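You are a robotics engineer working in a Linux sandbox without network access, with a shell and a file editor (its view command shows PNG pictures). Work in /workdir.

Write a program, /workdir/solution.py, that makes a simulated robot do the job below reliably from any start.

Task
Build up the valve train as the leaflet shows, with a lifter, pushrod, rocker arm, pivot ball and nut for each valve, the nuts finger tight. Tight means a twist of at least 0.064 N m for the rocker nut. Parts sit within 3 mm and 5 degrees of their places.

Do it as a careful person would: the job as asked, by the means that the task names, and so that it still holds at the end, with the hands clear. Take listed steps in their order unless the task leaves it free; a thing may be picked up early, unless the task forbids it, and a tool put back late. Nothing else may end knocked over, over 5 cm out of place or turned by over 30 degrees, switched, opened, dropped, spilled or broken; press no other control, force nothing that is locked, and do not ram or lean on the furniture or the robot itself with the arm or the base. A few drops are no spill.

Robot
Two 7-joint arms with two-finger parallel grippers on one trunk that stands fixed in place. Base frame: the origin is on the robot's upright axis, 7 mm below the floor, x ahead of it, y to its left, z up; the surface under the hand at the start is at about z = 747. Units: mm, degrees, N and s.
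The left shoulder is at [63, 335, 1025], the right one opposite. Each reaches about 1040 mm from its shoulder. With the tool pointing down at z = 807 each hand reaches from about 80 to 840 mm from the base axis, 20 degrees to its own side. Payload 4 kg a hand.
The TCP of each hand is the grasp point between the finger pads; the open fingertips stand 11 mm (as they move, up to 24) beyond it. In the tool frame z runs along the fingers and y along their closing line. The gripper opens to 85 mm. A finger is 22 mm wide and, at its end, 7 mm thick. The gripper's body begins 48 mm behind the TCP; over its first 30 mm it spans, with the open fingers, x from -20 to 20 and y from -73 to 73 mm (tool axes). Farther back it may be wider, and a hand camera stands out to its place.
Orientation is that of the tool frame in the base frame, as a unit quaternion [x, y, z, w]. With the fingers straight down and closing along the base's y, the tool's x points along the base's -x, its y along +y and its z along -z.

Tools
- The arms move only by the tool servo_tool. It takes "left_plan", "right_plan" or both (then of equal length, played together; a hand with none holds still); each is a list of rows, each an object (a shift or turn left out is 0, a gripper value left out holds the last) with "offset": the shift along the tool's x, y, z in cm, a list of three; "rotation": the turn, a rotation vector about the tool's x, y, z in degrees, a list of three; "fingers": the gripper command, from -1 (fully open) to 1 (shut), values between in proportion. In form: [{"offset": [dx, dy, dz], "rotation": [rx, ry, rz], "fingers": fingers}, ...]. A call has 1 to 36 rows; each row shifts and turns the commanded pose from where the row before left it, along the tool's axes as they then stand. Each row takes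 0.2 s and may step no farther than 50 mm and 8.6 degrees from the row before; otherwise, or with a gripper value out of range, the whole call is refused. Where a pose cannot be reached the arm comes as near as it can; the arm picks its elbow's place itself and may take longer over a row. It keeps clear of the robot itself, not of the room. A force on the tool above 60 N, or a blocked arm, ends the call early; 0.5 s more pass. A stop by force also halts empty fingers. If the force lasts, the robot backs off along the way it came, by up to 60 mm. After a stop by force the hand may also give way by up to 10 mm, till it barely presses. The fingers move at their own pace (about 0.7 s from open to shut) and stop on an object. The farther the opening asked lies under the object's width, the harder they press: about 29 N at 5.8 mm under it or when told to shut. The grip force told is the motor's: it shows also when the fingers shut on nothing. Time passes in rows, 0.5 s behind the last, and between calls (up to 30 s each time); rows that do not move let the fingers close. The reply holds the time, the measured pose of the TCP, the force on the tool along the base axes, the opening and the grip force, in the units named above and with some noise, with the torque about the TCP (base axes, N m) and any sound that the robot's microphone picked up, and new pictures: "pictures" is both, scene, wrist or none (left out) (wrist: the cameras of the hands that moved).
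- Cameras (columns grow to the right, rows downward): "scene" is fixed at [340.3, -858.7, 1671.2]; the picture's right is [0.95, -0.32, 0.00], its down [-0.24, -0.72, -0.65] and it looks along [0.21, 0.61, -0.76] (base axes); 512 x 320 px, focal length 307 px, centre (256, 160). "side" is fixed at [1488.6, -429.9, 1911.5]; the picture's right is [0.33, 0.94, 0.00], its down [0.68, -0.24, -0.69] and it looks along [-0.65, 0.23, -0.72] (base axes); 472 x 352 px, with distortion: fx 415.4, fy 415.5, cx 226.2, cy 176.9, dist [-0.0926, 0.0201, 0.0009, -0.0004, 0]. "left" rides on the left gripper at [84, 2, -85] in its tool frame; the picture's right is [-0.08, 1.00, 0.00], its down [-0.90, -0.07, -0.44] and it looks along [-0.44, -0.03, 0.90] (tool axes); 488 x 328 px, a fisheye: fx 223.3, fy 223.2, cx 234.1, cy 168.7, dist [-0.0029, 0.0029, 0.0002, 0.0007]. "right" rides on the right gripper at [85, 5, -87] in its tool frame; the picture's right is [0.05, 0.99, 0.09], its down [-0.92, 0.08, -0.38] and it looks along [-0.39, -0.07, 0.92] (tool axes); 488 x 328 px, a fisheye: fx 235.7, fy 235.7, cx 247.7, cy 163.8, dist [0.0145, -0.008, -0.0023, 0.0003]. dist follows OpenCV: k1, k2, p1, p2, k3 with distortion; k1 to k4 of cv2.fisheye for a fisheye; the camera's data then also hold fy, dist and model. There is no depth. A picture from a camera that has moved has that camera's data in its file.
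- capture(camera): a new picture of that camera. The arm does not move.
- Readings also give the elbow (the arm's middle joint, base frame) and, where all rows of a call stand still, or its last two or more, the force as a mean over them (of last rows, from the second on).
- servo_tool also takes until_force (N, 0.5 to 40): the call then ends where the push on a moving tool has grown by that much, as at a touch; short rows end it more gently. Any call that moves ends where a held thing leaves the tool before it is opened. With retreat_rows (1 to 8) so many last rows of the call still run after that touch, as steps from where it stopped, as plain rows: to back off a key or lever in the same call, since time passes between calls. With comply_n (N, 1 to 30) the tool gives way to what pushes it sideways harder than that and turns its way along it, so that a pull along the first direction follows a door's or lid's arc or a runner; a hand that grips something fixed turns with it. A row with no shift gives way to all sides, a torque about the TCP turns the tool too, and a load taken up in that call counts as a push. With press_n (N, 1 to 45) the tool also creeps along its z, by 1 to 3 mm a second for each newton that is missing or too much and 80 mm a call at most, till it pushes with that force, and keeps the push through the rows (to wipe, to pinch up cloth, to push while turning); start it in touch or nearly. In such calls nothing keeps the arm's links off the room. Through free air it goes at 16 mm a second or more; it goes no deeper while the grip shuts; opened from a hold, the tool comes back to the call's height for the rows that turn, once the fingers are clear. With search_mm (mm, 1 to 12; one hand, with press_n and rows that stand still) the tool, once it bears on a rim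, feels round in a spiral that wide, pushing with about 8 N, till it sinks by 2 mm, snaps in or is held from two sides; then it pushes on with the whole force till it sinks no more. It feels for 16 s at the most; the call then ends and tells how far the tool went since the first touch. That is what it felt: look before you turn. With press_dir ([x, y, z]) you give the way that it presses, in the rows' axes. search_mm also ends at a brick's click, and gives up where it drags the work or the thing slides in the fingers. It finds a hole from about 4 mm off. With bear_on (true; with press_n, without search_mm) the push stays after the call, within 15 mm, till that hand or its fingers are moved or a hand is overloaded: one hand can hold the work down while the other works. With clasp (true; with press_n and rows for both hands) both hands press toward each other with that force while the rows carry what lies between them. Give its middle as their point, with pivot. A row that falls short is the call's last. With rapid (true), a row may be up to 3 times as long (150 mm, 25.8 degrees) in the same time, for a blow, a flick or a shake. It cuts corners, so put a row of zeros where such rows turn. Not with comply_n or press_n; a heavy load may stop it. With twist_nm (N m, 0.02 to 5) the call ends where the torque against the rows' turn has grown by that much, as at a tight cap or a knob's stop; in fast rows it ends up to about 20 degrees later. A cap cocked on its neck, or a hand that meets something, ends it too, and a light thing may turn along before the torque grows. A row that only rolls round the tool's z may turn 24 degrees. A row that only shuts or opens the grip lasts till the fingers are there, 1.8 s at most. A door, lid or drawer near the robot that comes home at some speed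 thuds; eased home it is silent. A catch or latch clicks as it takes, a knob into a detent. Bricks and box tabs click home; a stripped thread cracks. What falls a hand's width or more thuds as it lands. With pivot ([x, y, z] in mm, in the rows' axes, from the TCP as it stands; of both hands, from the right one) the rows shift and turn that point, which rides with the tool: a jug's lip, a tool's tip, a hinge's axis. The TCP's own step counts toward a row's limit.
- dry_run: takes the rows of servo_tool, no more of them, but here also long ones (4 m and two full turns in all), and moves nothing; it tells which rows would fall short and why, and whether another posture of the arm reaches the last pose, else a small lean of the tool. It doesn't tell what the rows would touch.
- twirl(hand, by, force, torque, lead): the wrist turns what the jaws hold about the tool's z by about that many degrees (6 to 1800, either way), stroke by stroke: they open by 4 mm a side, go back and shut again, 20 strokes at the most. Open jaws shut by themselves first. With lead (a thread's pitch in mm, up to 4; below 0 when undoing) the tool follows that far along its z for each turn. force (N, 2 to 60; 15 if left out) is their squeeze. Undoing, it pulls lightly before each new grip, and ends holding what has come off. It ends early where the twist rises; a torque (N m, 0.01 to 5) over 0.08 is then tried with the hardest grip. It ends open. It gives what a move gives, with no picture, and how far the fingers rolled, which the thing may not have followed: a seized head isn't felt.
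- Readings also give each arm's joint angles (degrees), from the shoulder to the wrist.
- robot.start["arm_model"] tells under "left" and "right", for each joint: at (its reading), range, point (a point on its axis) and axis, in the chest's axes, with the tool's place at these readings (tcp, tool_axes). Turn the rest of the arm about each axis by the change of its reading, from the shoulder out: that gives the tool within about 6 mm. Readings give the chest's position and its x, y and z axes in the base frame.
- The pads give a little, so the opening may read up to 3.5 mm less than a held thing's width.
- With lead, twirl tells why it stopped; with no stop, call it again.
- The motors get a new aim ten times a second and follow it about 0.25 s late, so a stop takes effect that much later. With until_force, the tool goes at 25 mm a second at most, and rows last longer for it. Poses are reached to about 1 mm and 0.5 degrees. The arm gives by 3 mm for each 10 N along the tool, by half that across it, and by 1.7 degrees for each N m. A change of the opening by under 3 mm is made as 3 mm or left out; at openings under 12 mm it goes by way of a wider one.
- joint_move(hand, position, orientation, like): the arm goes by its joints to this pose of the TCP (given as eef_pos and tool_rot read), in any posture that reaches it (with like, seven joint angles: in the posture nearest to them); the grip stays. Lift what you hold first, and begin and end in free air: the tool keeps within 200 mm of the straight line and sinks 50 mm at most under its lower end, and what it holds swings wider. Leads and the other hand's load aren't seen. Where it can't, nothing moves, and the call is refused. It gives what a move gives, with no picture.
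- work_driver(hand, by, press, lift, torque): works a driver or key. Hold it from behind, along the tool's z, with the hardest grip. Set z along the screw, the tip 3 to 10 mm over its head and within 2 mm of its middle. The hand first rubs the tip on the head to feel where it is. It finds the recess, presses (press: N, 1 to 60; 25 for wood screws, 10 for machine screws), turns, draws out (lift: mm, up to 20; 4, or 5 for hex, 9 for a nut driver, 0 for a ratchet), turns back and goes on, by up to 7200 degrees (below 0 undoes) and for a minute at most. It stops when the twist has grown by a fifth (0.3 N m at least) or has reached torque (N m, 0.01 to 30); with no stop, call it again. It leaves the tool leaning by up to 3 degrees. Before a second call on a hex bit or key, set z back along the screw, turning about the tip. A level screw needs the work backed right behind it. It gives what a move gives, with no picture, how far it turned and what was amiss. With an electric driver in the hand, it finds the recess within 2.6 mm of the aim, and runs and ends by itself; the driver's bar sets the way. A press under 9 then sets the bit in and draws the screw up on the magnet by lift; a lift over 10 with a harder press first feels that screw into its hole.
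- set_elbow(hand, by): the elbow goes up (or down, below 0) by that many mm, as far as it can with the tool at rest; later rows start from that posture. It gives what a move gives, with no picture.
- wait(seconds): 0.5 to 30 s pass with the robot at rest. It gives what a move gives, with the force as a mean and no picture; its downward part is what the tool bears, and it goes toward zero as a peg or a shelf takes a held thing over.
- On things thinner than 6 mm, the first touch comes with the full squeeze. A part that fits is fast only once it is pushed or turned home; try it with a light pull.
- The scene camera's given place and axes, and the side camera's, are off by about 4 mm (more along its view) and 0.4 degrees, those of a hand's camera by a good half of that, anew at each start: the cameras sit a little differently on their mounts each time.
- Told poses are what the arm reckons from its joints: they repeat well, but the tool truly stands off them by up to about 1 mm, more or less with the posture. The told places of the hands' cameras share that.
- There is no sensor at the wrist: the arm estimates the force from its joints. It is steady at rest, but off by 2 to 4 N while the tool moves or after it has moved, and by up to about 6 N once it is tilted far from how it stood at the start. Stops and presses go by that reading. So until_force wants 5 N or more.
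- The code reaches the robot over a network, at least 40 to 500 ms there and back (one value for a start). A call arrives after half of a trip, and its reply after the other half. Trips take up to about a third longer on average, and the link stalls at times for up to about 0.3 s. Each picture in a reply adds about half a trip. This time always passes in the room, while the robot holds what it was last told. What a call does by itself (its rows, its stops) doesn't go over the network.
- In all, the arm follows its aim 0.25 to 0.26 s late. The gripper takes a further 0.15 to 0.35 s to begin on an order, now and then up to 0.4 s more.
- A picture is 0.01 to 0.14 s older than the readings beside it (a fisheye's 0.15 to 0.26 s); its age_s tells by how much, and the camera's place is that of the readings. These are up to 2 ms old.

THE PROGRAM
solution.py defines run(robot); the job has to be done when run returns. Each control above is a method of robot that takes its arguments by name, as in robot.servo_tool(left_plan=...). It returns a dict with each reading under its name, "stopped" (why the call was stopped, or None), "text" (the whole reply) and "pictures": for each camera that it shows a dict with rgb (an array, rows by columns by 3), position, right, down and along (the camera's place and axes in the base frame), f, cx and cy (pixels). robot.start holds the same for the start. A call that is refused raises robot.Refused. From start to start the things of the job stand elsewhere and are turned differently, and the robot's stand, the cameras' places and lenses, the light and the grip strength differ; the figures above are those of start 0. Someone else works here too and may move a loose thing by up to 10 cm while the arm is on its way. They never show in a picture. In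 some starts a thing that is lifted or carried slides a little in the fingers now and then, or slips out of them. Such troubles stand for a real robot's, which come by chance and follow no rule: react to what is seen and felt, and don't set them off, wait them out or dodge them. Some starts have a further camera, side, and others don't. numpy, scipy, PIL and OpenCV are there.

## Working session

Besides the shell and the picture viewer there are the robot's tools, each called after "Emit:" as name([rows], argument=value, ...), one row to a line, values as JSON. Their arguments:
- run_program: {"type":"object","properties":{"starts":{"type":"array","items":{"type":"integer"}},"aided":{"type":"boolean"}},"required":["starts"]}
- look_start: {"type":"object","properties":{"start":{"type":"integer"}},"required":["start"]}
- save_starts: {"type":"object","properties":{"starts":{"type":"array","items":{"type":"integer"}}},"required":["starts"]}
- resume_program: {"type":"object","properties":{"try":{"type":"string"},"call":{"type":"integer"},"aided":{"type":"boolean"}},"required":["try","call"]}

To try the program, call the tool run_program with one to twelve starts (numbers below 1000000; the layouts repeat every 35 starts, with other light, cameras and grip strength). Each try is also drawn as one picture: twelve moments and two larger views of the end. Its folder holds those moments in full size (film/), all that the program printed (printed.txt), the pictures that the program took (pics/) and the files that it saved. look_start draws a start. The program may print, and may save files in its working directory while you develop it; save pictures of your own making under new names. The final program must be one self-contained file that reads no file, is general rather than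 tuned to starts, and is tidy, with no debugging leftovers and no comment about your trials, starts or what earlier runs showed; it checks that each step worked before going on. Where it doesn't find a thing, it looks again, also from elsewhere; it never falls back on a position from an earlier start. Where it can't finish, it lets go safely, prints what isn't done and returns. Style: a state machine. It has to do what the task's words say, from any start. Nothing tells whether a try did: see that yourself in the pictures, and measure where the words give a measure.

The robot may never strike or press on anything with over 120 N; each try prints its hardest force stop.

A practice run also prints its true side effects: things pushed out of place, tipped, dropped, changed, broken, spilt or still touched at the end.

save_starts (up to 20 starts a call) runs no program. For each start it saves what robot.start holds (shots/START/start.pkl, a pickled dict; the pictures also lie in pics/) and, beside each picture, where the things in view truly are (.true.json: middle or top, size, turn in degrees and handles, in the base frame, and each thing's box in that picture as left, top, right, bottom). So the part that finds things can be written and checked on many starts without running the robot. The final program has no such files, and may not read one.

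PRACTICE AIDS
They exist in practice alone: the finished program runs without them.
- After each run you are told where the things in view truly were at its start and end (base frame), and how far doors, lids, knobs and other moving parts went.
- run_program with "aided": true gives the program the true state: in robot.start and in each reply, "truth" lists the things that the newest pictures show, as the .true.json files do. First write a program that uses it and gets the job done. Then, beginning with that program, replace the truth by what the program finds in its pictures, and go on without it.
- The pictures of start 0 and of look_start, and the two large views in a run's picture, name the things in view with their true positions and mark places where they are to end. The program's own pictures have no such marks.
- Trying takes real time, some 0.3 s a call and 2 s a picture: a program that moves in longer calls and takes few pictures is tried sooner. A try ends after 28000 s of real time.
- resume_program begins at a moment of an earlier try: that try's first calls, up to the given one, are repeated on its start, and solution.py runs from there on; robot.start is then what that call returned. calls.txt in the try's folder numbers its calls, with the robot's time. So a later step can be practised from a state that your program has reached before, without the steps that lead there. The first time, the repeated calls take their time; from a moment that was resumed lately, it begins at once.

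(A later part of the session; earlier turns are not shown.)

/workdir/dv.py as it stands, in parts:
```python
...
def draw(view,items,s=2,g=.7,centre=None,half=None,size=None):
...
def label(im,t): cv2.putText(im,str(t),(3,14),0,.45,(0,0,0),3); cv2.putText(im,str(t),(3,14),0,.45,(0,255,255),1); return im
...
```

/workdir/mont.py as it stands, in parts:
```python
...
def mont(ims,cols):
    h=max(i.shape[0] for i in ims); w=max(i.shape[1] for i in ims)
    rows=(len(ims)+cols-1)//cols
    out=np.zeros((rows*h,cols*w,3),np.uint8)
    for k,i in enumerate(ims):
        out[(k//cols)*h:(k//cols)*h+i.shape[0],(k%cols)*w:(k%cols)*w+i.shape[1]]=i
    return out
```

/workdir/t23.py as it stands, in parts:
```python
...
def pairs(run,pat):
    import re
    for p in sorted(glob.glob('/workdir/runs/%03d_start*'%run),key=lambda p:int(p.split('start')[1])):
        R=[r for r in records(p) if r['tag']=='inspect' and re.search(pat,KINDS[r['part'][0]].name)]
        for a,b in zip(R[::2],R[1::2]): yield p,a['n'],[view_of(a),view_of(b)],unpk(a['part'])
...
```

```bash
cd /workdir && cat src/j_steps.py src/k_job.py
```

```text
# ---------------------------------------------------------------------------- single steps

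THREAD_PITCH, FINGER_TIGHT = 1.5, 0.11


def parked(bench, arm):
    side = np.sign(arm.shoulder[1])
    place = arm.shoulder + 420 * bearing(65 * side)
    return frame((*place[:2], bench.table_z + 400), bearing(65 * side - 90), -Z)


def tour(bench, arm, lap):
    """Pictures of this arm's half of the table; later laps look from nearer and from elsewhere."""
    side = np.sign(arm.shoulder[1])
    ys = (0, 210, 420) if lap == 0 else (10 + 50 * (lap % 2), 190, 330, 470)
    front, back = (-170, 110) if lap == 0 else (-130 - 50 * (lap % 2), 70 + 70 * (lap % 2))
    stops = [((x, side * y, 0), 300 if lap else 410, -Z, -X) for x, row in ((front, ys), (back, ys[::-1])) for y in row]
    stops += [((0, 0, 170), 250, (0.5, -0.4 * side, -1), -side * Y), ((0, 0, 170), 250, (0.2, 0, -1), side * Y)]
    views = []
    for target, *how in stops:
        with contextlib.suppress(Trouble):
            views.append(bench.look_at(arm, apply(rigid(bench.engine), target), *how))
    return views


def close_views(bench, arm, place):
    """Two near pictures of a place, from either side of the line to the engine."""
    local = apply(inverse(bench.engine), place)
    inward = unit((apply(bench.engine, np.clip(local, *np.transpose(BLOCK))) - place) * (1, 1, 0) + 1e-3 * X)
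    aside = np.cross(Z, inward)
    aside *= np.sign(aside @ (place - arm.pose[:3, 3]))
    return [bench.look_at(arm, place, 185, 0.33 * (inward + way * aside) - Z) for way in (1, -1)]


def search(bench, views, kind, place, radius, count=1):
    """The parts of a kind that near pictures show about a place."""
    cells = bench.table.cells(2.5)
    cells = cells[np.linalg.norm((cells - place)[:, :2], axis=1) < radius]
    found = find_parts([view.halved() for view in views], bench.table, cells, {kind: count})
    return sift([settled(bench.table, right_way_round(views, part)) for part in found])


def seen_again(view, part):
    """The part as one more picture shows it, shifted and turned on its ground."""
    offsets = box(np.arange(-5, 5.1, 0.7), np.arange(-5, 5.1, 0.7), (0,))
    scores = likeness([view], part.kind, part.pose, offsets) - 0.02 * np.linalg.norm(offsets, axis=1)
    near = Part(part.kind, shift(offsets[scores.argmax()]) @ part.pose)
    return refine([view], near, (2, 1.5), (1, 1, 0.01, 0.01, 0.01, 3))


def seen_in_hand(view, held):
    """The held part, slid and swivelled between the pads if a picture clearly shows it so."""
    def swivelled(angle):
        return turn_about(17 * Z, angle * Y) @ held.pose

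    play, travel = (1.0, 0) if held.kind is PUSHROD else (2.5, 9)
    slides = box(np.arange(-travel, travel + 0.1, 0.6), (0,), np.arange(-travel, travel + 0.1, 1.5))
    swivels = np.arange(-15, 15.1, play / 2)
    scores = np.array([likeness([view], held.kind, view.tool @ swivelled(angle), slides @ view.tool[:3, :3].T)
                       for angle in swivels])
    change = np.hypot(np.linalg.norm(slides, axis=1), swivels[:, None] / play)
    i, j = np.unravel_index((scores - np.minimum(0.12 * change ** 2, 0.25 + 0.02 * change)).argmax(), scores.shape)
    note("in hand", slides[j, ::2], swivels[i], "%.2f" % scores[i, j])  # dev
    return Part(held.kind, shift(slides[j]) @ swivelled(swivels[i]), scores[i, j]) if scores[i, j] > SURE else held


def engine_offset(bench, view, held=None):
    """How this one picture shows the engine shifted, which is the arm's own error in this posture."""
    def sights(values):
        return [(view, ENGINE, inverse(view.pose) @ shift(values) @ bench.engine)]

    view.screens = [(part.kind.shape, part.pose) for part in bench.fitted.values()]
    view.screens += [(held.kind.shape, view.tool @ held.pose)] if held else []
    offset = align(sights, np.zeros(3), (0.7, 0.7, 0.4), (3, 2, 2))
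    note("engine offset", offset)  # dev
    return shift(offset)


def grips_width(arm, width):
    return 0.85 * width - 3.5 < arm.gap < 1.16 * width + 1.5


def check_grip(arm, width):
    if not grips_width(arm, width):
        raise Trouble(f"the fingers stand {arm.gap:.0f} mm apart on a part {width:.0f} mm wide")


def pick(bench, plan):
    """Takes up the planned part, after a last look at it."""
    arm, part = plan.arm, plan.part
    arm.open_to(plan.opening)
    bench.travel(arm, [hover_over(plan.tool)])
    view = bench.look(arm)
    seen = seen_again(view, part)
    note("hover", seen.centre - part.centre, "%.2f" % seen.score, shot=(view, seen))  # dev
    if seen.score < DOUBTFUL:
        raise Trouble(f"the {part.kind.name} is no longer where it was")
    steepness = unit(view.eye - part.centre)[2] ** 2
    slant = unit((view.eye - part.centre) * (1, 1, 0))
    moved = seen.centre - part.centre
    moved -= (1 - steepness) * (moved @ slant) * slant
    tool = shift(moved) @ plan.tool
    drop = bench.drop(tool, plan.opening)
    bench.fingerprints += list(fingertips(plan.tool, plan.opening))
    arm.move(hover_over(tool, 0.8))
    arm.feel(hover_over(tool, 0.1), 5, 8)
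    lower = 0.0
    if drop < 3:
        arm.settle(shift(3 * Z) @ tool)
        if arm.feel(shift(-(drop + 4) * Z) @ tool):
            lower = tool[2, 3] - drop - arm.pose[2, 3]
    note("touch", "%.1f %.1f" % (drop, lower))  # dev
    if lower < -3:
        raise Trouble(f"the fingers met something above the {part.kind.name}")
    tool = shift(-lower * Z) @ tool
    arm.settle(tool)
    error = (inverse(arm.pose) @ tool)[:3, 3] * (1, 0, 1)
    arm.open_to(0)
    arm.held = Part(part.kind, shift(error) @ plan.held.pose)
    bench.loose.remove(part)
    note("gap %.1f of %.1f" % (arm.gap, plan.width), arm.reading("contact_force"))  # dev
    check_grip(arm, plan.width)
    standing = part.kind is PUSHROD and abs(part.pose[2, 2]) > 0.8
    arm.move(shift(42 * part.pose[:3, 2] * np.sign(part.pose[2, 2]) if standing else 10 * Z) @ tool, step=10)


def bring(bench, arm, valve, width):
    """Brings the held part over its seat, and gives the tool's poses for putting it there."""
    stations = on_valve(bench.engine, valve, FITTINGS[arm.held.kind].stations)
    options = seatings(bench, arm, arm.held, width, [valve], 1.0)
    tool = bench.travel(arm, (stations[0] @ spin @ inverse(arm.held.pose) for _, _, spin in options))
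    stations = stations @ inverse(stations[0]) @ tool @ arm.held.pose
    view = bench.look(arm)
    check_grip(arm, width)
    arm.held = seen_in_hand(view, arm.held)
    offset = engine_offset(bench, view, arm.held)
    note("over seat", shot=(view, Part(arm.held.kind, view.tool @ arm.held.pose), offset @ bench.engine))  # dev
    tools = offset @ stations @ inverse(arm.held.pose)
    arm.settle(tools[0])
    return tools


def slip_on(arm, goal, beyond, leeway):
    """Lowers the held part into its bore or over its stud, feeling round if it bears too soon."""
    def height():
        return arm.pose[2, 3] - goal[2, 3]

    arm.feel(goal, 1.5)
    note("lowered", arm.pose[:3, 3] - goal[:3, 3], arm.reading("contact_force"))  # dev
    for width in 3, 5:
        if height() > leeway:
            reply = arm.follow([], rest=3, press_n=7, search_mm=width, press_dir=list(-arm.pose[2, :3]))
            note("searched", arm.pose[:3, 3] - goal[:3, 3], arm.reading("contact_force"), str(reply["stopped"])[30:70])  # dev
    if height() > leeway:
        raise Trouble(f"the {arm.held.kind.name} does not go down")
    for _ in range(3):
        if height() > beyond + 3:
            arm.feel(shift(-height() * Z) @ arm.pose, 1.5, 8)


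def stand_in_cup(arm, above, upright, leaning):
    """Feels the pushrod's foot into the lifter's cup and leans the rod into its guide."""
    for aside in 0, 7, -7, 14, -14:
        error = shift(aside * bearing(heading(above[:3, 1]) + 90))
        if aside:
            arm.move(shift((above - arm.pose)[2, 3] * Z) @ arm.pose, error @ above, step=8)
        touched = arm.feel(error @ shift(-10 * Z) @ upright, 1.5)
        height = arm.pose[2, 3] - upright[2, 3]
        note("foot", touched, arm.pose[:3, 3] - upright[:3, 3], arm.reading("contact_force"))  # dev
        if touched and abs(height) < 5:
            arm.move(shift(Z) @ arm.pose, shift(height * Z) @ leaning, step=4)
            return
    raise Trouble("the pushrod's foot missed the lifter's cup")


def back_off(bench, arm):
    """Draws the hand up or back, whichever leaves more room."""
    ways = [arm.drawn_in(pose) for pose in (shift(30 * Z) @ arm.pose, arm.pose @ shift(0, 0, -30))]
    rooms = [bench.clearance(arm, glide(arm.pose, way, 8)[1:], hand_balls(round(arm.gap))).min() for way in ways]
    arm.move(ways[np.minimum(rooms, 3).argmax()], step=10)


def let_go(arm, width):
    """Opens the fingers; gives the part as it was last held."""
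    part = Part(arm.held.kind, arm.pose @ arm.held.pose, SURE)
    arm.open_to(width + 10)
    arm.held = None
    return part


def fit(bench, arm, valve, width):
    """Puts the held part in its place, and gives it as it was last held."""
    kind = arm.held.kind
    tools = bring(bench, arm, valve, width)
    if kind is PUSHROD:
        stand_in_cup(arm, *tools)
    else:
        beyond, leeway = {LIFTER: (0, 19), ROCKER: (3, 11), BALL: (0, 3), NUT: (4, 7.5)}[kind]
        slip_on(arm, shift(-beyond * Z) @ tools[1], beyond, leeway)
    return let_go(arm, width)


def seat_views(bench, arm, part):
    """Pictures of a part on the engine: from where the hand is, then from ever better places."""
    yield bench.look(arm)
    for side in 0.3, -0.3:
        yield bench.look_at(arm, part.centre, 200, rigid(bench.engine)[:3, :3] @ (0.6, side, -1))


def seen_in_place(view, part):
    """Whether the picture shows the part just where it should be."""
    turns = spins(24)[:4] if part.kind is NUT else spins(1)
    fits = [refine([view], Part(part.kind, part.pose @ spin), (3, 2), (1, 1, 1, 1, 1, 3)) for spin in turns]
    seen = max(fits, key=lambda fitted: fitted.score)
    note("seated", "%.2f" % seen.score, seen.centre - part.centre, rotation_between(part.pose, seen.pose), shot=(view, part))  # dev
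    return seen.score > LIKELY and np.linalg.norm(seen.centre - part.centre) < 4


def free_spots(bench, arm, taker):
    """Tool poses that set the held part down on bare table within easy reach of the taker, best first."""
    spots_ = bench.table.cells(30, 70)
    around = np.vstack([polygon(0, 0, 22, 25, 6), polygon(0, 0, 22, 55, 12), polygon(0, 0, 90, 90, 16)])
    room = bench.room((spots_[:, None] + around).reshape(-1, 3), np.full(len(spots_) * len(around), 20.0))
    spots_ = spots_[(room.reshape(len(spots_), -1).min(1) > 0) & (spots_[:, 2] < bench.table_z + 1)]
    tool = resting_turn(arm.held)[0]
    lying = Part(arm.held.kind, tool @ arm.held.pose)
    fingers = hand_balls(round(arm.gap + 10))
    lowest = min(lying.bottom, (apply(tool, fingers[:, :3])[:, 2] - fingers[:, 3]).min())
    turns = spins(12) @ shift(*-lying.centre[:2], 6 - lowest) @ tool
    tools = np.array([shift(spot) @ turns for spot in spots_]).reshape(-1, 4, 4)
    probes = np.array([turn(180 * Y) @ turn(35 * bearing(way)) for way in range(0, 360, 90)])
    awkward = [np.minimum(*(taker.strain(shift(spot + 30 * Z) @ probes @ spin) for spin in spins(2))).mean()
               for spot in spots_]
    strain = arm.strain(tools)
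    costs = np.linalg.norm(tools[:, :3, 3] - arm.pose[:3, 3], axis=1) + 400 * np.repeat(awkward, 12) + 100 * strain
    costs += 0.5 * np.abs(arm.postures(tools)[2] - arm.joints).max(1)
    for i in np.argsort(costs):
        if strain[i] < 0.9 and bench.clearance(arm, tools[i], fingers)[0] > 5:
            yield tools[i]


def set_down(bench, arm, taker):
    """Lays the held part on the table, as nearly the right way up as the hand allows."""
    above = bench.travel(arm, free_spots(bench, arm, taker))
    arm.feel(shift(-16 * Z) @ above)
    arm.move(shift(0.7 * Z) @ arm.pose)
    return let_go(arm, arm.gap + 4)


def nut_grips(bench, arm, valve, nut):
    """Tool poses from which this arm can turn the nut, each with its cost, best first."""
    grip = frame(apply(bench.engine, (0, VALVE_YS[valve], 240)), nut.pose[:3, 0], -Z) @ spins(6)
    hinge = bearing(heading(grip[0, :3, 3] - arm.shoulder) - 90)
    leans = np.repeat(np.arange(9), len(grip))
    grips = np.concatenate([turn_about(grip[0, :3, 3], lean * hinge) @ grip for lean in range(9)]) @ shift(-17 * Z)
    strain, rolls = arm.strain(grips @ shift(-20 * Z)), np.abs(arm.postures(grips)[2][:, 6])
    costs = 20 * strain + 4 * leans + 0.1 * rolls
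    return [(costs[i], grips[i]) for i in np.argsort(costs) if strain[i] < 1.05 and rolls[i] < 60]


def tighten(bench, arm, valve, grip):
    """Runs the nut down until it is finger tight, and feels whether it has gone all the way."""
    scale = scale_of(bench.engine)
    arm.open_to(30 * scale)
    bench.travel(arm, [grip @ shift(-22 * Z)])
    view = arm.look()
    offset = engine_offset(bench, view)
    note("over nut", shot=(view, bench.fitted[NUT, valve], offset @ bench.engine))  # dev
    grip = offset @ grip
    arm.settle(grip @ shift(-20 * Z))
    if arm.feel(grip, 4, 8):
        raise Trouble("the fingers met something on their way round the nut")
    arm.settle(grip)
    for _ in range(6):
        reply = arm.link.call("twirl", hand=arm.side, by=720, lead=THREAD_PITCH * scale, torque=FINGER_TIGHT)
        note("twirl", reply["fingers rolled"], arm.pose[:3, 3] - grip[:3, 3], arm.joints.round(), reply["stopped"])  # dev
        if reply["stopped"]:
            break
    arm.move(arm.pose @ shift(-22 * Z), step=10)
    if "torque asked for" not in str(reply["stopped"]):
        raise Trouble(f"the nut did not come tight: {reply['stopped']}")
    arm.open_to(0)
    touched = arm.feel(arm.pose @ shift(13 * Z))
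    proud = apply(arm.pose, tip_reach(0) * Z)[2] - apply(bench.engine @ FITTINGS[NUT].seat, NUT.shape.high)[2]
    note("nut top", touched, "%.1f" % proud)  # dev
    arm.move(arm.pose @ shift(-12 * Z), step=10)
    if not touched or abs(proud) > 3.5:
        raise Trouble("the nut came tight before it was down")
# ---------------------------------------------------------------------------- the job


class State(enum.Enum):
    LOCATE = enum.auto()
    SURVEY = enum.auto()
    CHOOSE = enum.auto()
    INSPECT = enum.auto()
    PICK = enum.auto()
    FIT = enum.auto()
    VERIFY = enum.auto()
    TIGHTEN = enum.auto()
    SET_DOWN = enum.auto()
    RECOVER = enum.auto()
    FINISH = enum.auto()
    END = enum.auto()


class Job:
    """The state machine: each state is a method that gives the next state."""

    MOST_LAPS, MOST_TROUBLES = 3, 8

    def __init__(self, robot):
        self.link = Link(robot)
        self.arms = [Arm(self.link, side) for side in ("right", "left")]
        self.bench = self.target = self.plan = None
        self.laps = self.troubles = self.fit_tries = 0
        self.slack_nuts = set()

    def run(self, state=State.LOCATE):
        while state is not State.END:
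            try:
                note(state.name, job=self)  # dev
                state = getattr(self, state.name.lower())()
            except Trouble as trouble:
                print(f"{state.name}: {trouble}")
                self.troubles += 1
                state = State.END if state is State.FINISH else State.RECOVER
                if self.troubles > self.MOST_TROUBLES + 3:
                    state = State.END

    def open_valves(self, kind):
        return [valve for valve in range(len(VALVE_YS)) if (kind, valve) not in self.bench.fitted]

    def wanted(self):
        return {kind: len(self.open_valves(kind)) for kind in KINDS if self.open_valves(kind)}

    def employ(self, arm):
        """Parks the other arm, so that only one is ever over the table."""
        if arm is not self.arm:
            self.bench.travel(self.arm, [parked(self.bench, self.arm)])
            self.arm = arm
        return arm

    def plan_for(self, part):
        for planner in (functools.partial(direct_plan, valves=self.open_valves(part.kind)), shifting_plan):
            plans = [plan for arm in self.arms if (plan := planner(self.bench, arm, part))]
            if plans:
                return min(plans, key=lambda plan: plan.cost + 8 * (plan.arm is not self.arm))
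        return None

    def locate(self):
        scene = View(self.link.readings["pictures"]["scene"], Mount())
        self.bench = Bench(spot_engine([scene, *(arm.first_view for arm in self.arms)], 740)[0])
        for arm in self.arms:
            arm.swing(parked(self.bench, arm))
        return State.SURVEY

    def survey(self):
        bench = self.bench
        views = [view for arm in self.arms for view in tour(bench, self.employ(arm), self.laps)]
        self.laps += 1
        if bench.table is None:
            views += [arm.first_view for arm in self.arms]
            for arm in self.arms:
                arm.mount.correct(spot_pads([view for view in views if view.mount is arm.mount]))
            for view in views:
                mask_fingers(view, OPEN)
            bench.engine = calibrate(views, bench.engine, (10, 8, 6, 4, 3, 2, 2, 1.5))
            note("engine", bench.engine[:3, 3], "s%.3f" % scale_of(bench.engine), agreement(views, ENGINE, bench.engine))  # dev
            bench.table = Table(views, bench.engine)
        for view in views:
            view.screens = bench.table.screens
        found = find_parts(views, bench.table, bench.table.cells(3.5), self.wanted())
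        bench.loose = [settled(bench.table, part) for kind, count in self.wanted().items()
                       for part in [part for part in found if part.kind is kind][:count]]
        bench.hunches = [part for part in found if not any(part.overlaps(other) for other in bench.loose)]
        note("found", [(p.kind.name[:3], round(p.score, 2)) for p in found if p.score < 0.7], len(found))  # dev
        return State.CHOOSE

    def choose(self):
        if self.troubles > self.MOST_TROUBLES or not (self.wanted() or self.slack_nuts):
            return State.FINISH
        if self.slack_nuts:
            return State.TIGHTEN
        kind = next(iter(self.wanted()))
        parts = [part for part in self.bench.loose + self.bench.hunches if part.kind is kind]
        if not parts:
            return State.SURVEY if self.laps < self.MOST_LAPS else State.FINISH
        self.target = max(parts, key=lambda part: (min(part.score, SURE), part is self.target, abs(part.centre[1])))
        return State.INSPECT

    def inspect(self):
        bench, guess = self.bench, self.target
        plan = self.plan_for(guess) if guess in bench.loose else None
        arm = plan.arm if plan else min(self.arms, key=lambda arm: np.linalg.norm(arm.shoulder - guess.centre))
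        try:
            views = close_views(bench, self.employ(arm), guess.centre)
        finally:
            (bench.loose if guess in bench.loose else bench.hunches).remove(guess)
        found = search(bench, views, guess.kind, guess.centre, 20)
        note("inspect", guess.kind.name, guess.centre, [(p.centre - guess.centre, round(p.score, 2)) for p in found[:2]],  # dev
             shot=(views[0], (found or [guess])[0]), shot2=(views[1], (found or [guess])[0]))  # dev
        if not found or found[0].score < 0.6:
            found = search(bench, views, guess.kind, guess.centre, 130, 3)
            bench.loose = sift(bench.loose + [part for part in found if discounted(bench.table, part).score > SURE])
            note("wide", [(p.centre, round(p.score, 2)) for p in found])  # dev
            return State.CHOOSE
        self.target = found[0]
        bench.loose = [part for part in bench.loose if not part.overlaps(self.target)] + [self.target]
        self.plan = self.plan_for(self.target)
        if self.plan is None:
            self.target.score = min(guess.score, SURE) - 0.1
            raise Trouble(f"no grasp for the {guess.kind.name}")
        note("plan", describe(self.plan))  # dev
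        return State.PICK

    def pick(self):
        self.employ(self.plan.arm)
        self.fit_tries = 0
        pick(self.bench, self.plan)
        return State.SET_DOWN if self.plan.valve is None else State.FIT

    def fit(self):
        self.fit_tries += 1
        part = fit(self.bench, self.arm, self.plan.valve, self.plan.width)
        ways = FITTINGS[part.kind]
        pose = on_valve(self.bench.engine, self.plan.valve, ways.stations[-1] if part.kind is NUT else ways.seat)
        if part.kind is NUT:
            pose = pose @ turn((heading(part.pose[:3, 0]) - heading(pose[:3, 0])) * Z)
            self.slack_nuts.add(self.plan.valve)
        self.target = self.bench.fitted[part.kind, self.plan.valve] = Part(part.kind, pose, SURE)
        return State.VERIFY

    def verify(self):
        part = self.target
        back_off(self.bench, self.arm)
        if not any(seen_in_place(view, part) for view in seat_views(self.bench, self.arm, part)):
            del self.bench.fitted[part.kind, self.plan.valve]
            self.slack_nuts.discard(self.plan.valve)
            self.lose(part)
            raise Trouble(f"the {part.kind.name} is not in its place")
        return State.CHOOSE

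    def tighten(self):
        valve = min(self.slack_nuts)
        grips = [(cost + 10 * (arm is not self.arm), arm, grip) for arm in self.arms
                 for cost, grip in nut_grips(self.bench, arm, valve, self.bench.fitted[NUT, valve])]
        if not grips:
            raise Trouble("no hand can reach the nut from above")
        _, arm, grip = min(grips, key=lambda choice: choice[0])
        note("lean %.0f" % angle_between(grip[:3, 2], -Z), arm.side)  # dev
        tighten(self.bench, self.employ(arm), valve, grip)
        self.slack_nuts.remove(valve)
        self.bench.fitted[NUT, valve].pose = on_valve(self.bench.engine, valve, FITTINGS[NUT].seat)
        return State.CHOOSE

    def set_down(self):
        kind = self.arm.held.kind
        seats = [on_valve(self.bench.engine, valve, FITTINGS[kind].seat)[:3, 3] for valve in self.open_valves(kind)]
        taker = min(self.arms, key=lambda arm: np.linalg.norm(seats - arm.shoulder, axis=1).min())
        self.target = set_down(self.bench, self.arm, taker)
        self.bench.loose.append(self.target)
        back_off(self.bench, self.arm)
        return State.CHOOSE

    def lose(self, part):
        """Notes that a part is to be sought on the ground below where it last was."""
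        self.target = Part(part.kind, shift(self.bench.table.ground([part.centre])), SURE)
        self.bench.hunches.append(self.target)

    def recover(self):
        arm = self.arm
        if arm.held:
            arm.open_to(0)
            if not grips_width(arm, self.plan.width):
                self.lose(let_go(arm, max(arm.gap, self.plan.width)))
        back_off(self.bench, arm)
        if arm.held:
            return State.FIT if self.plan.valve is not None and self.fit_tries < 2 else State.SET_DOWN
        return State.CHOOSE

    def finish(self):
        self.bench.travel(self.arm, [parked(self.bench, self.arm)])
        for kind, count in self.wanted().items():
            print(f"Not done: {count} x {kind.name}")
        return State.END


def run(robot):
    Job(robot).run()
```

```bash
cd /workdir; cat t24.py t23.py; cat layouts.txt | head -40
```

```text
from t23 import *
def mk(eq,rb):
    radius,top,bore=9.75,5.55,5.15
    zs=np.linspace(eq,-top,5); h=eq+top; rs=radius-(radius-rb)*(1-np.sqrt(1-0.6*((zs-eq)/h)**2))/(1-np.sqrt(.4))
    solid=np.vstack([polygon(0,0,top,radius,16)]+[polygon(0,0,z,r,16) for z,r in zip(zs,rs)])
    mer=[chain([r*bearing(a)+z*Z for z,r in zip(zs,rs)],3) for a in np.arange(0,360,22.5)]
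    return Shape([solid],[ring(0,0,top,radius,20),ring(0,0,top,bore,12),ring(0,0,-top,bore,12),flanks(0,0,radius,(eq,top),2)],[ring(0,0,-top,rb,16)]+mer)
ims=[]
for p,n,V,part in sorted(pairs(19,'ball'),key=lambda c:-c[3].score)[:5]:
    s=scale_of(next(r for r in records(p) if r['tag']=='table')['engine'])
    K=Kind('b',mk(1,7),np.zeros((1,9)),[],.75); K.spots[0,3:6]=1e-3
    c=[firm_up(V,Part(K,shift(part.centre)@turn(a*Z)@turn(part.score*Y)@scaled(s))) for a in range(0,360,20)]
    b=max(c,key=lambda q:q.score); print(p[-8:],'%.2f'%b.score,b.centre-part.centre,angle_between(b.pose[:3,2],Z).round())
    ims.append(np.vstack([draw(v,it,centre=part.centre,half=19,size=228,g=.8) for v in V for it in ([],[(K.shape,b.pose),(BALL.shape,b.pose,(0,0,255))])]))
cv2.imwrite('v/a.png',np.hstack(ims))
from dv import *
def pairs(run,pat):
    import re
    for p in sorted(glob.glob('/workdir/runs/%03d_start*'%run),key=lambda p:int(p.split('start')[1])):
        R=[r for r in records(p) if r['tag']=='inspect' and re.search(pat,KINDS[r['part'][0]].name)]
        for a,b in zip(R[::2],R[1::2]): yield p,a['n'],[view_of(a),view_of(b)],unpk(a['part'])
if __name__=='__main__':
    ims=[]
    for p,n,V,part in sorted(pairs(19,'ball'),key=lambda c:-c[3].score)[:28]:
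        ims.append(label(np.hstack([draw(v,[],centre=part.centre,half=22,size=140,g=.8) for v in V]),'%s t%d'%(p.split('start')[1],part.score)))
    cv2.imwrite('v/a.png',mont(ims,5))
0 4 cams
   hydrauli [21, 21, 50] (613,186,782 y-143 t0) (486,-66,772 y-49 t0) (680,291,772 y44 t0) (546,312,772 y-84 t0)
   pivot ba [19, 19, 11] (438,-351,753 y163 t0) (481,-587,753 y-159 t0) (705,-620,753 y98 t0) (805,-181,753 y-176 t0)
   pressed  [26, 77, 18] (465,-449,757 y-131 t3) (425,-227,756 y-39 t0) (622,-608,756 y-109 t0) (835,-436,756 y-11 t0)
   pushrod [8, 8, 139] (677,194,827 y-115 t1) (656,149,827 y-115 t1) (635,104,827 y-115 t1) (614,59,827 y-115 t1)
1 4 cams
   hydrauli [21, 21, 49] (359,43,763 y-109 t0) (588,-12,763 y50 t0) (562,260,763 y-176 t0) (532,192,763 y-70 t0)
   pivot ba [19, 19, 11] (552,-87,752 y-130 t0) (276,-375,744 y-15 t0) (344,-205,744 y-101 t0) (397,-235,752 y-158 t0)
   pressed  [26, 76, 18] (604,-505,748 y-163 t0) (458,-546,748 y-23 t0) (254,-227,748 y-169 t0) (471,-256,755 y81 t0)
   pushrod [8, 7, 137] (459,307,817 y-84 t1) (464,258,817 y-84 t1) (469,210,817 y-84 t1) (474,161,817 y-84 t1)
2 4 cams
   hydrauli [20, 20, 47] (467,201,764 y-45 t0) (387,320,755 y-12 t0) (634,195,755 y-101 t0) (426,-26,755 y-48 t0)
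   pivot ba [18, 18, 10] (616,-234,739 y-58 t38) (538,-323,746 y-133 t0) (845,-345,736 y-40 t0) (804,-448,736 y-138 t0)
   pressed  [24, 72, 17] (627,37,747 y-86 t0) (632,-547,740 y-176 t0) (737,-93,740 y-168 t0) (675,-409,749 y1 t0)
   pushrod [8, 7, 132] (568,254,806 y-101 t1) (559,208,806 y-101 t1) (550,161,806 y-101 t1) (541,115,806 y-101 t1)
3 4 cams
   hydrauli [20, 20, 47] (372,99,765 y-160 t0) (467,-26,763 y-175 t0) (376,-39,755 y-36 t0) (675,-49,755 y39 t0)
   pivot ba [18, 18, 10] (332,-218,737 y-116 t0) (362,-156,737 y-58 t0) (477,-524,746 y-147 t0)
   pressed  [24, 72, 17] (707,-284,740 y84 t0) (381,-276,740 y-22 t0) (420,-169,743 y13 t15) (333,-447,746 y108 t20)
   pushrod [7, 7, 131] (448,205,807 y-73 t1) (462,160,807 y-73 t1) (476,115,807 y-73 t1) (489,71,807 y-73 t1)
   rocker n [15, 17, 22] (609,-563,739 y124 t90)
4 4 cams
   hydrauli [22, 22, 51] (568,161,773 y117 t0) (517,231,773 y-21 t0) (281,-84,773 y-22 t0) (248,122,773 y11 t0)
   pivot ba [20, 20, 11] (355,-267,763 y-15 t0) (590,-143,753 y34 t0) (326,-146,753 y7 t0) (569,-403,763 y-3 t0)
   pressed  [27, 79, 19] (644,-316,756 y-38 t0) (362,-409,767 y-59 t0) (462,-507,756 y98 t0) (280,-318,756 y-101 t0)
   pushrod [8, 8, 144] (477,324,829 y-95 t1) (473,273,829 y-95 t1) (469,221,829 y-95 t1) (464,170,829 y-95 t1)
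5 4 cams
   hydrauli [23, 23, 53] (586,396,757 y63 t0) (669,205,757 y31 t0) (397,-24,757 y29 t0) (398,125,757 y-14 t0)
   pivot ba [21, 21, 12] (680,-410,736 y164 t0) (492,-214,745 y179 t0) (399,-306,747 y-175 t0) (382,-358,747 y128 t0)
   pressed  [28, 82, 19] (498,-403,750 y-61 t0) (571,-415,750 y167 t0) (549,-574,740 y-136 t0) (414,-131,740 y-1 t0)
   pushrod [9, 8, 149] (547,300,815 y-82 t1) (554,247,815 y-82 t1) (562,194,815 y-82 t1) (570,141,815 y-82 t1)
6 4 cams
   hydrauli [23, 23, 53] (574,667,765 y79 t0) (336,304,765 y-127 t0) (456,384,773 y76 t0) (296,656,765 y-95 t0)
   pivot ba [21, 21, 12] (543,83,744 y-83 t0) (356,-190,744 y84 t0) (688,264,744 y-90 t0) (675,190,744 y-130 t0)
   pressed  [28, 82, 19] (331,186,748 y-159 t0) (687,-26,748 y123 t0) (528,-199,748 y55 t0) (413,122,755 y-123 t19)
   pushrod [8, 8, 148] (502,633,823 y-82 t1) (509,581,823 y-82 t1) (515,528,823 y-82 t1) (522,476,823 y-82 t1)
7 4 cams
   hydrauli [23, 23, 53] (567,-16,785 y-132 t0) (493,-47,761 y-99 t90) (714,177,787 y-11 t0) (486,111,776 y50 t0)
   pivot ba [21, 21, 12] (402,-284,756 y-133 t0) (464,-411,766 y80 t0) (655,-466,766 y-74 t0) (477,-155,756 y-111 t0)
   pressed  [28, 82, 19] (815,-302,759 y-31 t0) (421,-474,765 y-134 t23) (500,-644,759 y-148 t0) (658,-565,770 y-175 t0)
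```

```bash
cd /workdir && cat ed.py dv.py sh.py tr.sh lg.sh devlog.py; ls runs | tr '\n' ' '; du -sh runs; df -h . | tail -1
```

```text
def sub(path,*pairs):
    path='/workdir/'+path; s=open(path).read()
    for a,b in zip(pairs[::2],pairs[1::2]):
        assert s.count(a)==1,(s.count(a),a)
        s=s.replace(a,b)
    open(path,'w').write(s)
def between(path,a,b,new):
    path='/workdir/'+path; s=open(path).read(); i=s.index(a); j=len(s) if b is None else s.index(b,i+1)
    open(path,'w').write(s[:i]+new+s[j:])
"""dev helpers"""
import pickle,glob,json,time,sys,os
import build; open('/workdir/lib.py','w').write(build.source()+open('/workdir/devrun.py').read())
from lib import *
import lib
from mont import mont
np.set_printoptions(precision=2,suppress=True,linewidth=190)
def start(i): return pickle.load(open(f'/workdir/shots/{i}/start.pkl','rb'))
def draw(view,items,s=2,g=.7,centre=None,half=None,size=None):
    im=view.rgb[...,::-1]; o=np.zeros(2)
    im=im*(0.6+0.4*view.clear[...,None]).astype(np.float32)
    if centre is not None:
        c=np.round(view.project(np.array(centre,float))); o=c-half; s=size/(2*half)
        im=cv2.warpAffine(im,np.array([[1,0,-o[0]],[0,1,-o[1]]]),(2*half,2*half))
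    im=cv2.resize(im,None,fx=s,fy=s,interpolation=cv2.INTER_CUBIC); im=(255*(np.clip(im,0,255)/255.)**g).astype(np.uint8).copy()
    for k,it in enumerate(items):
        shape,pose=it[:2]; col=it[2] if len(it)>2 else (0,255,0)
        p=shape.outline(apply(inverse(pose),view.pose[:3,3]))[0] if hasattr(shape,'outline') else shape
        for uv in view.project(apply(pose,p)):
            q=(uv-o+.5)*s-.5
            if np.abs(q).max()<1e4: cv2.circle(im,(int(round(q[0])),int(round(q[1]))),1,col,-1)
    return im
def label(im,t): cv2.putText(im,str(t),(3,14),0,.45,(0,0,0),3); cv2.putText(im,str(t),(3,14),0,.45,(0,255,255),1); return im
def truth(i):
    seen={}
    for f in glob.glob(f'/workdir/shots/{i}/pics/*.true.json'):
        d=json.load(open(f)); d=d if isinstance(d,list) else d.get('things',d)
        for t in d: seen[(t['name'],tuple(t['centre']))]=t
    return list(seen.values())
import devlog
def tool_pose(d,h):
    T=shift(d[h+'_eef_pos']);T[:3,:3]=Rotation.from_quat(d[h+'_tool_rot']).as_matrix();return T
def load_views(path,n=None):
    L=devlog.read(path+'/log.pkl'); M={h:Mount() for h in('left','right')}; V=[]; last={}
    for i,(name,a,r,_) in enumerate(L):
        last.update(r)
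        for h,p in r.get('pictures',{}).items():
            if h in M and (n is None or len(V)<n):
                v=View(p,M[h],tool_pose(last,h)); v.side=h; v.call=i; v.gap=last[h+'_finger_gap']
                if i==0: M[h].correct(spot_pads([v]))
                mask_fingers(v,round(v.gap)); V.append(v)
    return L,M,V
SURV={int(p.split('start')[1]):p for p in sorted(glob.glob('/workdir/runs/01[2-5]_start*'))}
def survey(i):
    """calibrated survey views and engine"""
    f=f'/workdir/cache/s{i}.pkl'
    if not os.path.exists(f):
        L,M,V=load_views(SURV[i],18)
        E,sc=spot_engine(V[:2]+[View(L[0][2]['pictures']['scene'],Mount())],740)
        for h in M: M[h].correct(spot_pads([v for v in V if v.side==h]))
        for v in V: v.clear=v.lit.copy(); mask_fingers(v,85)
        E=calibrate(V,E,(10,8,6,4,3,2,2,1.5))
        pickle.dump((E,{h:M[h].error for h in M}),open(f,'wb'))
    E,err=pickle.load(open(f,'rb')); L,M,V=load_views(SURV[i],18)
    for h in M: M[h].correct(err[h])
    for v in V: v.clear=v.lit.copy(); mask_fingers(v,85)
    return V,E
def scene(i):
    V,E=survey(i); tb=Table(V,E)
    for v in V: v.screens=tb.screens
    return V,tb
def nearest_truth(T,p):
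    c=[t for t in T if p.kind.name in t['name']]
    if not c: return None,99
    t=min(c,key=lambda t:np.linalg.norm(p.centre-t['centre'])); return t,np.linalg.norm(p.centre-t['centre'])
def crop(V,p,size=128,k=0,mm=None,over=True,g=.8):
    vs=best_views(V,p.core+5*Z,k+1) or V; v=vs[-1]; mm=mm or p.kind.shape.high.max()*1.2+14
    return draw(v,[(p.kind.shape,p.pose)]*over,centre=p.centre,half=int(mm*230/np.linalg.norm(v.eye-p.centre)),size=size,g=g)
class FakeRobot:
    def __init__(s,d): s.start=d
def bench_of(i):
    V,tb=scene(i); b=Bench(tb.engine); b.table=tb
    P=[settled(tb,Part(KINDS[k],p,s)) for k,p,s in pickle.load(open(f'/workdir/cache/p{i}.pkl','rb'))]
    b.loose=[p for k in KINDS for p in [q for q in P if q.kind is k][:4] if p.score>.48]
    link=Link(FakeRobot(start(i))); return V,b,[Arm(link,s) for s in('left','right')]
def rp(x): return glob.glob('/workdir/runs/%03d_start%d'%tuple(map(int,x.split(':'))))[0]
def view_of(r):
    m=Mount(); m.correct(r['err']); m.wood=r['wood']; v=View(dict(r['pic'],rgb=cv2.imdecode(r['pic']['rgb'],1)),m,r['tool']); v.clear=cv2.imdecode(r['clear'],0); return v
"""sh.py run:start[,..] tagregex [kindregex] [n0-n1] [size] [cols] : crops of logged shots"""
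from dv import *
import re
a=sys.argv[1:]+[None]*6; ims=[]; size=int(a[4] or 200); lo,hi=map(int,(a[3] or '0-9999').split('-'))
for x in a[0].split(','):
    for r in records(rp(x)):
        if 'pic' in r and re.search(a[1],r['tag']) and re.search(a[2] or '',KINDS[r['part'][0]].name) and lo<=r['n']<=hi:
            v=view_of(r); p=unpk(r['part']); mm=(p.kind.shape.high.max()*1.1+22)*float(os.environ.get('Z',1))
            items=[] if os.environ.get('RAW') else [(p.kind.shape,p.pose)]+([(ENGINE,r['engine'],(0,0,255))] if r['engine'] is not None else [])
            ims.append(label(draw(v,items,centre=p.centre,half=int(mm*230/np.linalg.norm(v.eye-p.centre)),size=size),'%s %s %d'%(x.split(':')[1],r['tag'][:6],r['n'])))
cv2.imwrite('v/a.png',mont(ims,int(a[5] or min(len(ims),1600//size)))); print(len(ims))
#!/bin/bash
# tr.sh run : trouble lines of each start
for d in $(ls -dv /workdir/runs/$(printf %03d $1)_start*); do echo "== ${d##*start} $(grep -E '^ *[0-9]' $d/out.txt | tail -1 | cut -c1-14) tight: $(grep 'nut top' $d/out.txt | awk '{printf "%s ",$NF}') setdowns: $(grep -c ' SET_DOWN' $d/out.txt)"; awk '/^ *[0-9]/{n=$1} /^[A-Z_]+:|Error|^  File/{print "  ",n,substr($0,1,'${2:-130}')} /Not done/{s=s substr($0,10)} END{if(s)print "   ND",s}' $d/out.txt; done
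#!/bin/bash
# lg.sh run:start n0 n1 : the log between two calls
r=${1%:*}; s=${1#*:}; awk -v a=$2 -v b=$3 '/^ *[0-9]/{n=$1} n>=a&&n<=b' /workdir/runs/$(printf %03d $r)_start$s/out.txt | grep -vE "CHOOSE$|over seat|engine offset|over nut|INSPECT$|PICK$|FIT$|VERIFY$" | sed -E 's/^ *([0-9]+) +[0-9]+ +[0-9]+ +/\1 /; s/array//g; s/ +/ /g' | cut -c1-${4:-150}
"""dev wrapper: logs every reply"""
import pickle,sys,time,cv2,numpy as np,traceback
class Logged:
    def __init__(s,r,old=None):
        s.r=r; s.start=r.start; s.Refused=r.Refused; s.f=open('log.pkl','wb'); s.n=0; s.t=r.start['time_s']
        if old is None: s.put('start',{},r.start)
        else:
            for e in old: pickle.dump(e,s.f)
            s.n=len(old)-1
    def put(s,name,args,rep):
        rep=dict(rep); s.t=rep.get('time_s',s.t)
        rep['pictures']={k:dict(p,rgb=cv2.imencode('.png',np.ascontiguousarray(p['rgb']))[1]) for k,p in rep.get('pictures',{}).items()}
        pickle.dump((name,args,rep,time.time()),s.f); s.f.flush()
    def __getattr__(s,name):
        def f(**a):
            s.n+=1
            try: rep=getattr(s.r,name)(**a)
            except s.Refused as e: s.put(name,a,{'refused':str(e)}); raise
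            s.put(name,a,rep); return rep
        return f
def read(path,decode=None):
    out=[]
    with open(path,'rb') as f:
        while True:
            try: e=pickle.load(f)
            except EOFError: break
            if decode is None or len(out)<decode:
                for p in e[2].get('pictures',{}).values(): p['rgb']=cv2.imdecode(p['rgb'],1)
            out.append(e)
    return out
002_start1 004_start0 005_start0 006_start0 007_start0 008_start0 009_start0 010_start0 011_start0 012_start0 012_start13 012_start6 013_start1 013_start12 013_start16 013_start17 013_start2 013_start21 013_start25 013_start3 013_start30 013_start34 013_start7 013_start8 014_start10 014_start11 014_start12 014_start17 014_start3 014_start4 014_start5 014_start9 015_start17 015_start32 016_start12 016_start25 016_start4 017_start12 017_start25 017_start4 017_start7 018_start14 018_start15 018_start18 018_start19 018_start20 018_start22 018_start23 018_start24 019_start11 019_start13 019_start18 019_start2 019_start21 019_start25 019_start28 019_start30 019_start32 019_start9 2.2G	runs
/dev/vda        252G  3.8G   78G   5% /
```

```bash
cd /workdir && cat > t25.py <<'EOF'
from t23 import *
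ims=[]
for p,n,V,part in sorted(pairs(19,'ball'),key=lambda c:-c[3].score)[:10]:
    ims.append(label(np.vstack([draw(v,[],centre=part.centre,half=20,size=150,g=.8) for v in V]),'%s t%d'%(p.split('start')[1],part.score)))
cv2.imwrite('v/a.png',mont(ims,10))
print([(p.split('start')[1],int(part.score)) for p,n,V,part in pairs(19,'ball')])
print([(p.split('start')[1],int(part.score)) for p,n,V,part in pairs(19,'nut')])
print([(p.split('start')[1],int(part.score)) for p,n,V,part in pairs(19,'rocker')])
EOF
python t25.py; cat t13.py; cat collect.py
```

```text
[('2', -1), ('2', -1), ('2', 38), ('9', -1), ('9', -1), ('9', 0), ('11', -1), ('11', -1), ('11', 57), ('13', -1), ('13', -1), ('13', 57), ('18', -1), ('18', 0), ('18', 90), ('18', -1), ('21', 0), ('21', -1), ('21', -1), ('25', -1), ('25', -1), ('25', 0), ('28', -1), ('28', -1), ('28', 90), ('30', -1), ('30', -1), ('32', -1), ('32', -1), ('32', 0), ('32', 57)]
[]
[('9', 15), ('11', 21), ('11', 16), ('28', 5), ('28', 4), ('32', 20)]
from dv import *
from multiprocessing import Pool
def one(i):
    cv2.setNumThreads(1); t=time.time()
    V,tb=scene(i); T=truth(i); P=find_parts(V,tb,tb.cells(3.5),dict.fromkeys(KINDS,4)); txt='%2d '%i; ims=[]
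    pickle.dump([(KINDS.index(p.kind),p.pose,p.score) for p in P],open(f'cache/p{i}.pkl','wb'))
    for k in KINDS:
        Q=[p for p in P if p.kind is k][:6]
        txt+=k.name[:3]+' '+' '.join('%.2f%s'%(p.score,'*' if d<6 else ' ') for p in Q[2:] for _,d in[nearest_truth(T,p)]).ljust(24)
        ims+=[label(crop(V,p,size=160,over=j<4),'%d %s%d %.2f'%(i,k.name[:2],j,p.score)) for j,p in enumerate(Q[:5]) if p.score<.75 or j==4]
    return txt+'%ds'%(time.time()-t),ims
R=Pool(2).map(one,list(map(int,sys.argv[1:])) or sorted(SURV)); print('\n'.join(r[0] for r in R))
cv2.imwrite('v/a.png',mont(sum((r[1] for r in R),[]),12))
def run(robot):
    global ROBOT,SHOTS
    out=sys.stdout; sys.stdout=open('out.txt','w',buffering=1); np.set_printoptions(precision=1,suppress=True,linewidth=250,legacy='1.25')
    SHOTS=open('shots.pkl','wb')
    try:
        ROBOT=devlog.Logged(robot); job=Job(ROBOT); job.locate(); job.survey(); note('CHOOSE',job=job); b=job.bench
        T={}
        for e in devlog.read('log.pkl',0):
            for t in e[2].get('truth',[]): T[t['name'],tuple(np.round(np.array(t['centre'])/8))]=t
        todo=[]
        for t in T.values():
            k=next((k for k in KINDS if k.name in t['name']),None)
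            if k is None: continue
            q=apply(inverse(b.engine),t['centre']); tilt=t.get('tilt',0)
            if min(tilt%90,-tilt%90)>2 or (k is BALL and tilt>5) or (k in(BALL,NUT) and abs(q[0])<110 and abs(q[1])<165): todo.append(Part(k,shift(t['centre']),tilt))
        todo+=[Part(BALL,shift(p),-1) for p in apply(b.engine,BOLTS)[[0,3]]]
        for p in sorted(todo,key=lambda p:-p.centre[1]):
            try:
                arm=min(job.arms,key=lambda arm:np.linalg.norm(arm.shoulder-p.centre)); V=close_views(b,job.employ(arm),p.centre)
                note('inspect',p.kind.name,p.centre,p.score,shot=(V[0],p),shot2=(V[1],p))
            except Trouble as e: print('X:',e)
    except Exception: traceback.print_exc(file=sys.stdout)
    sys.stdout=out
```

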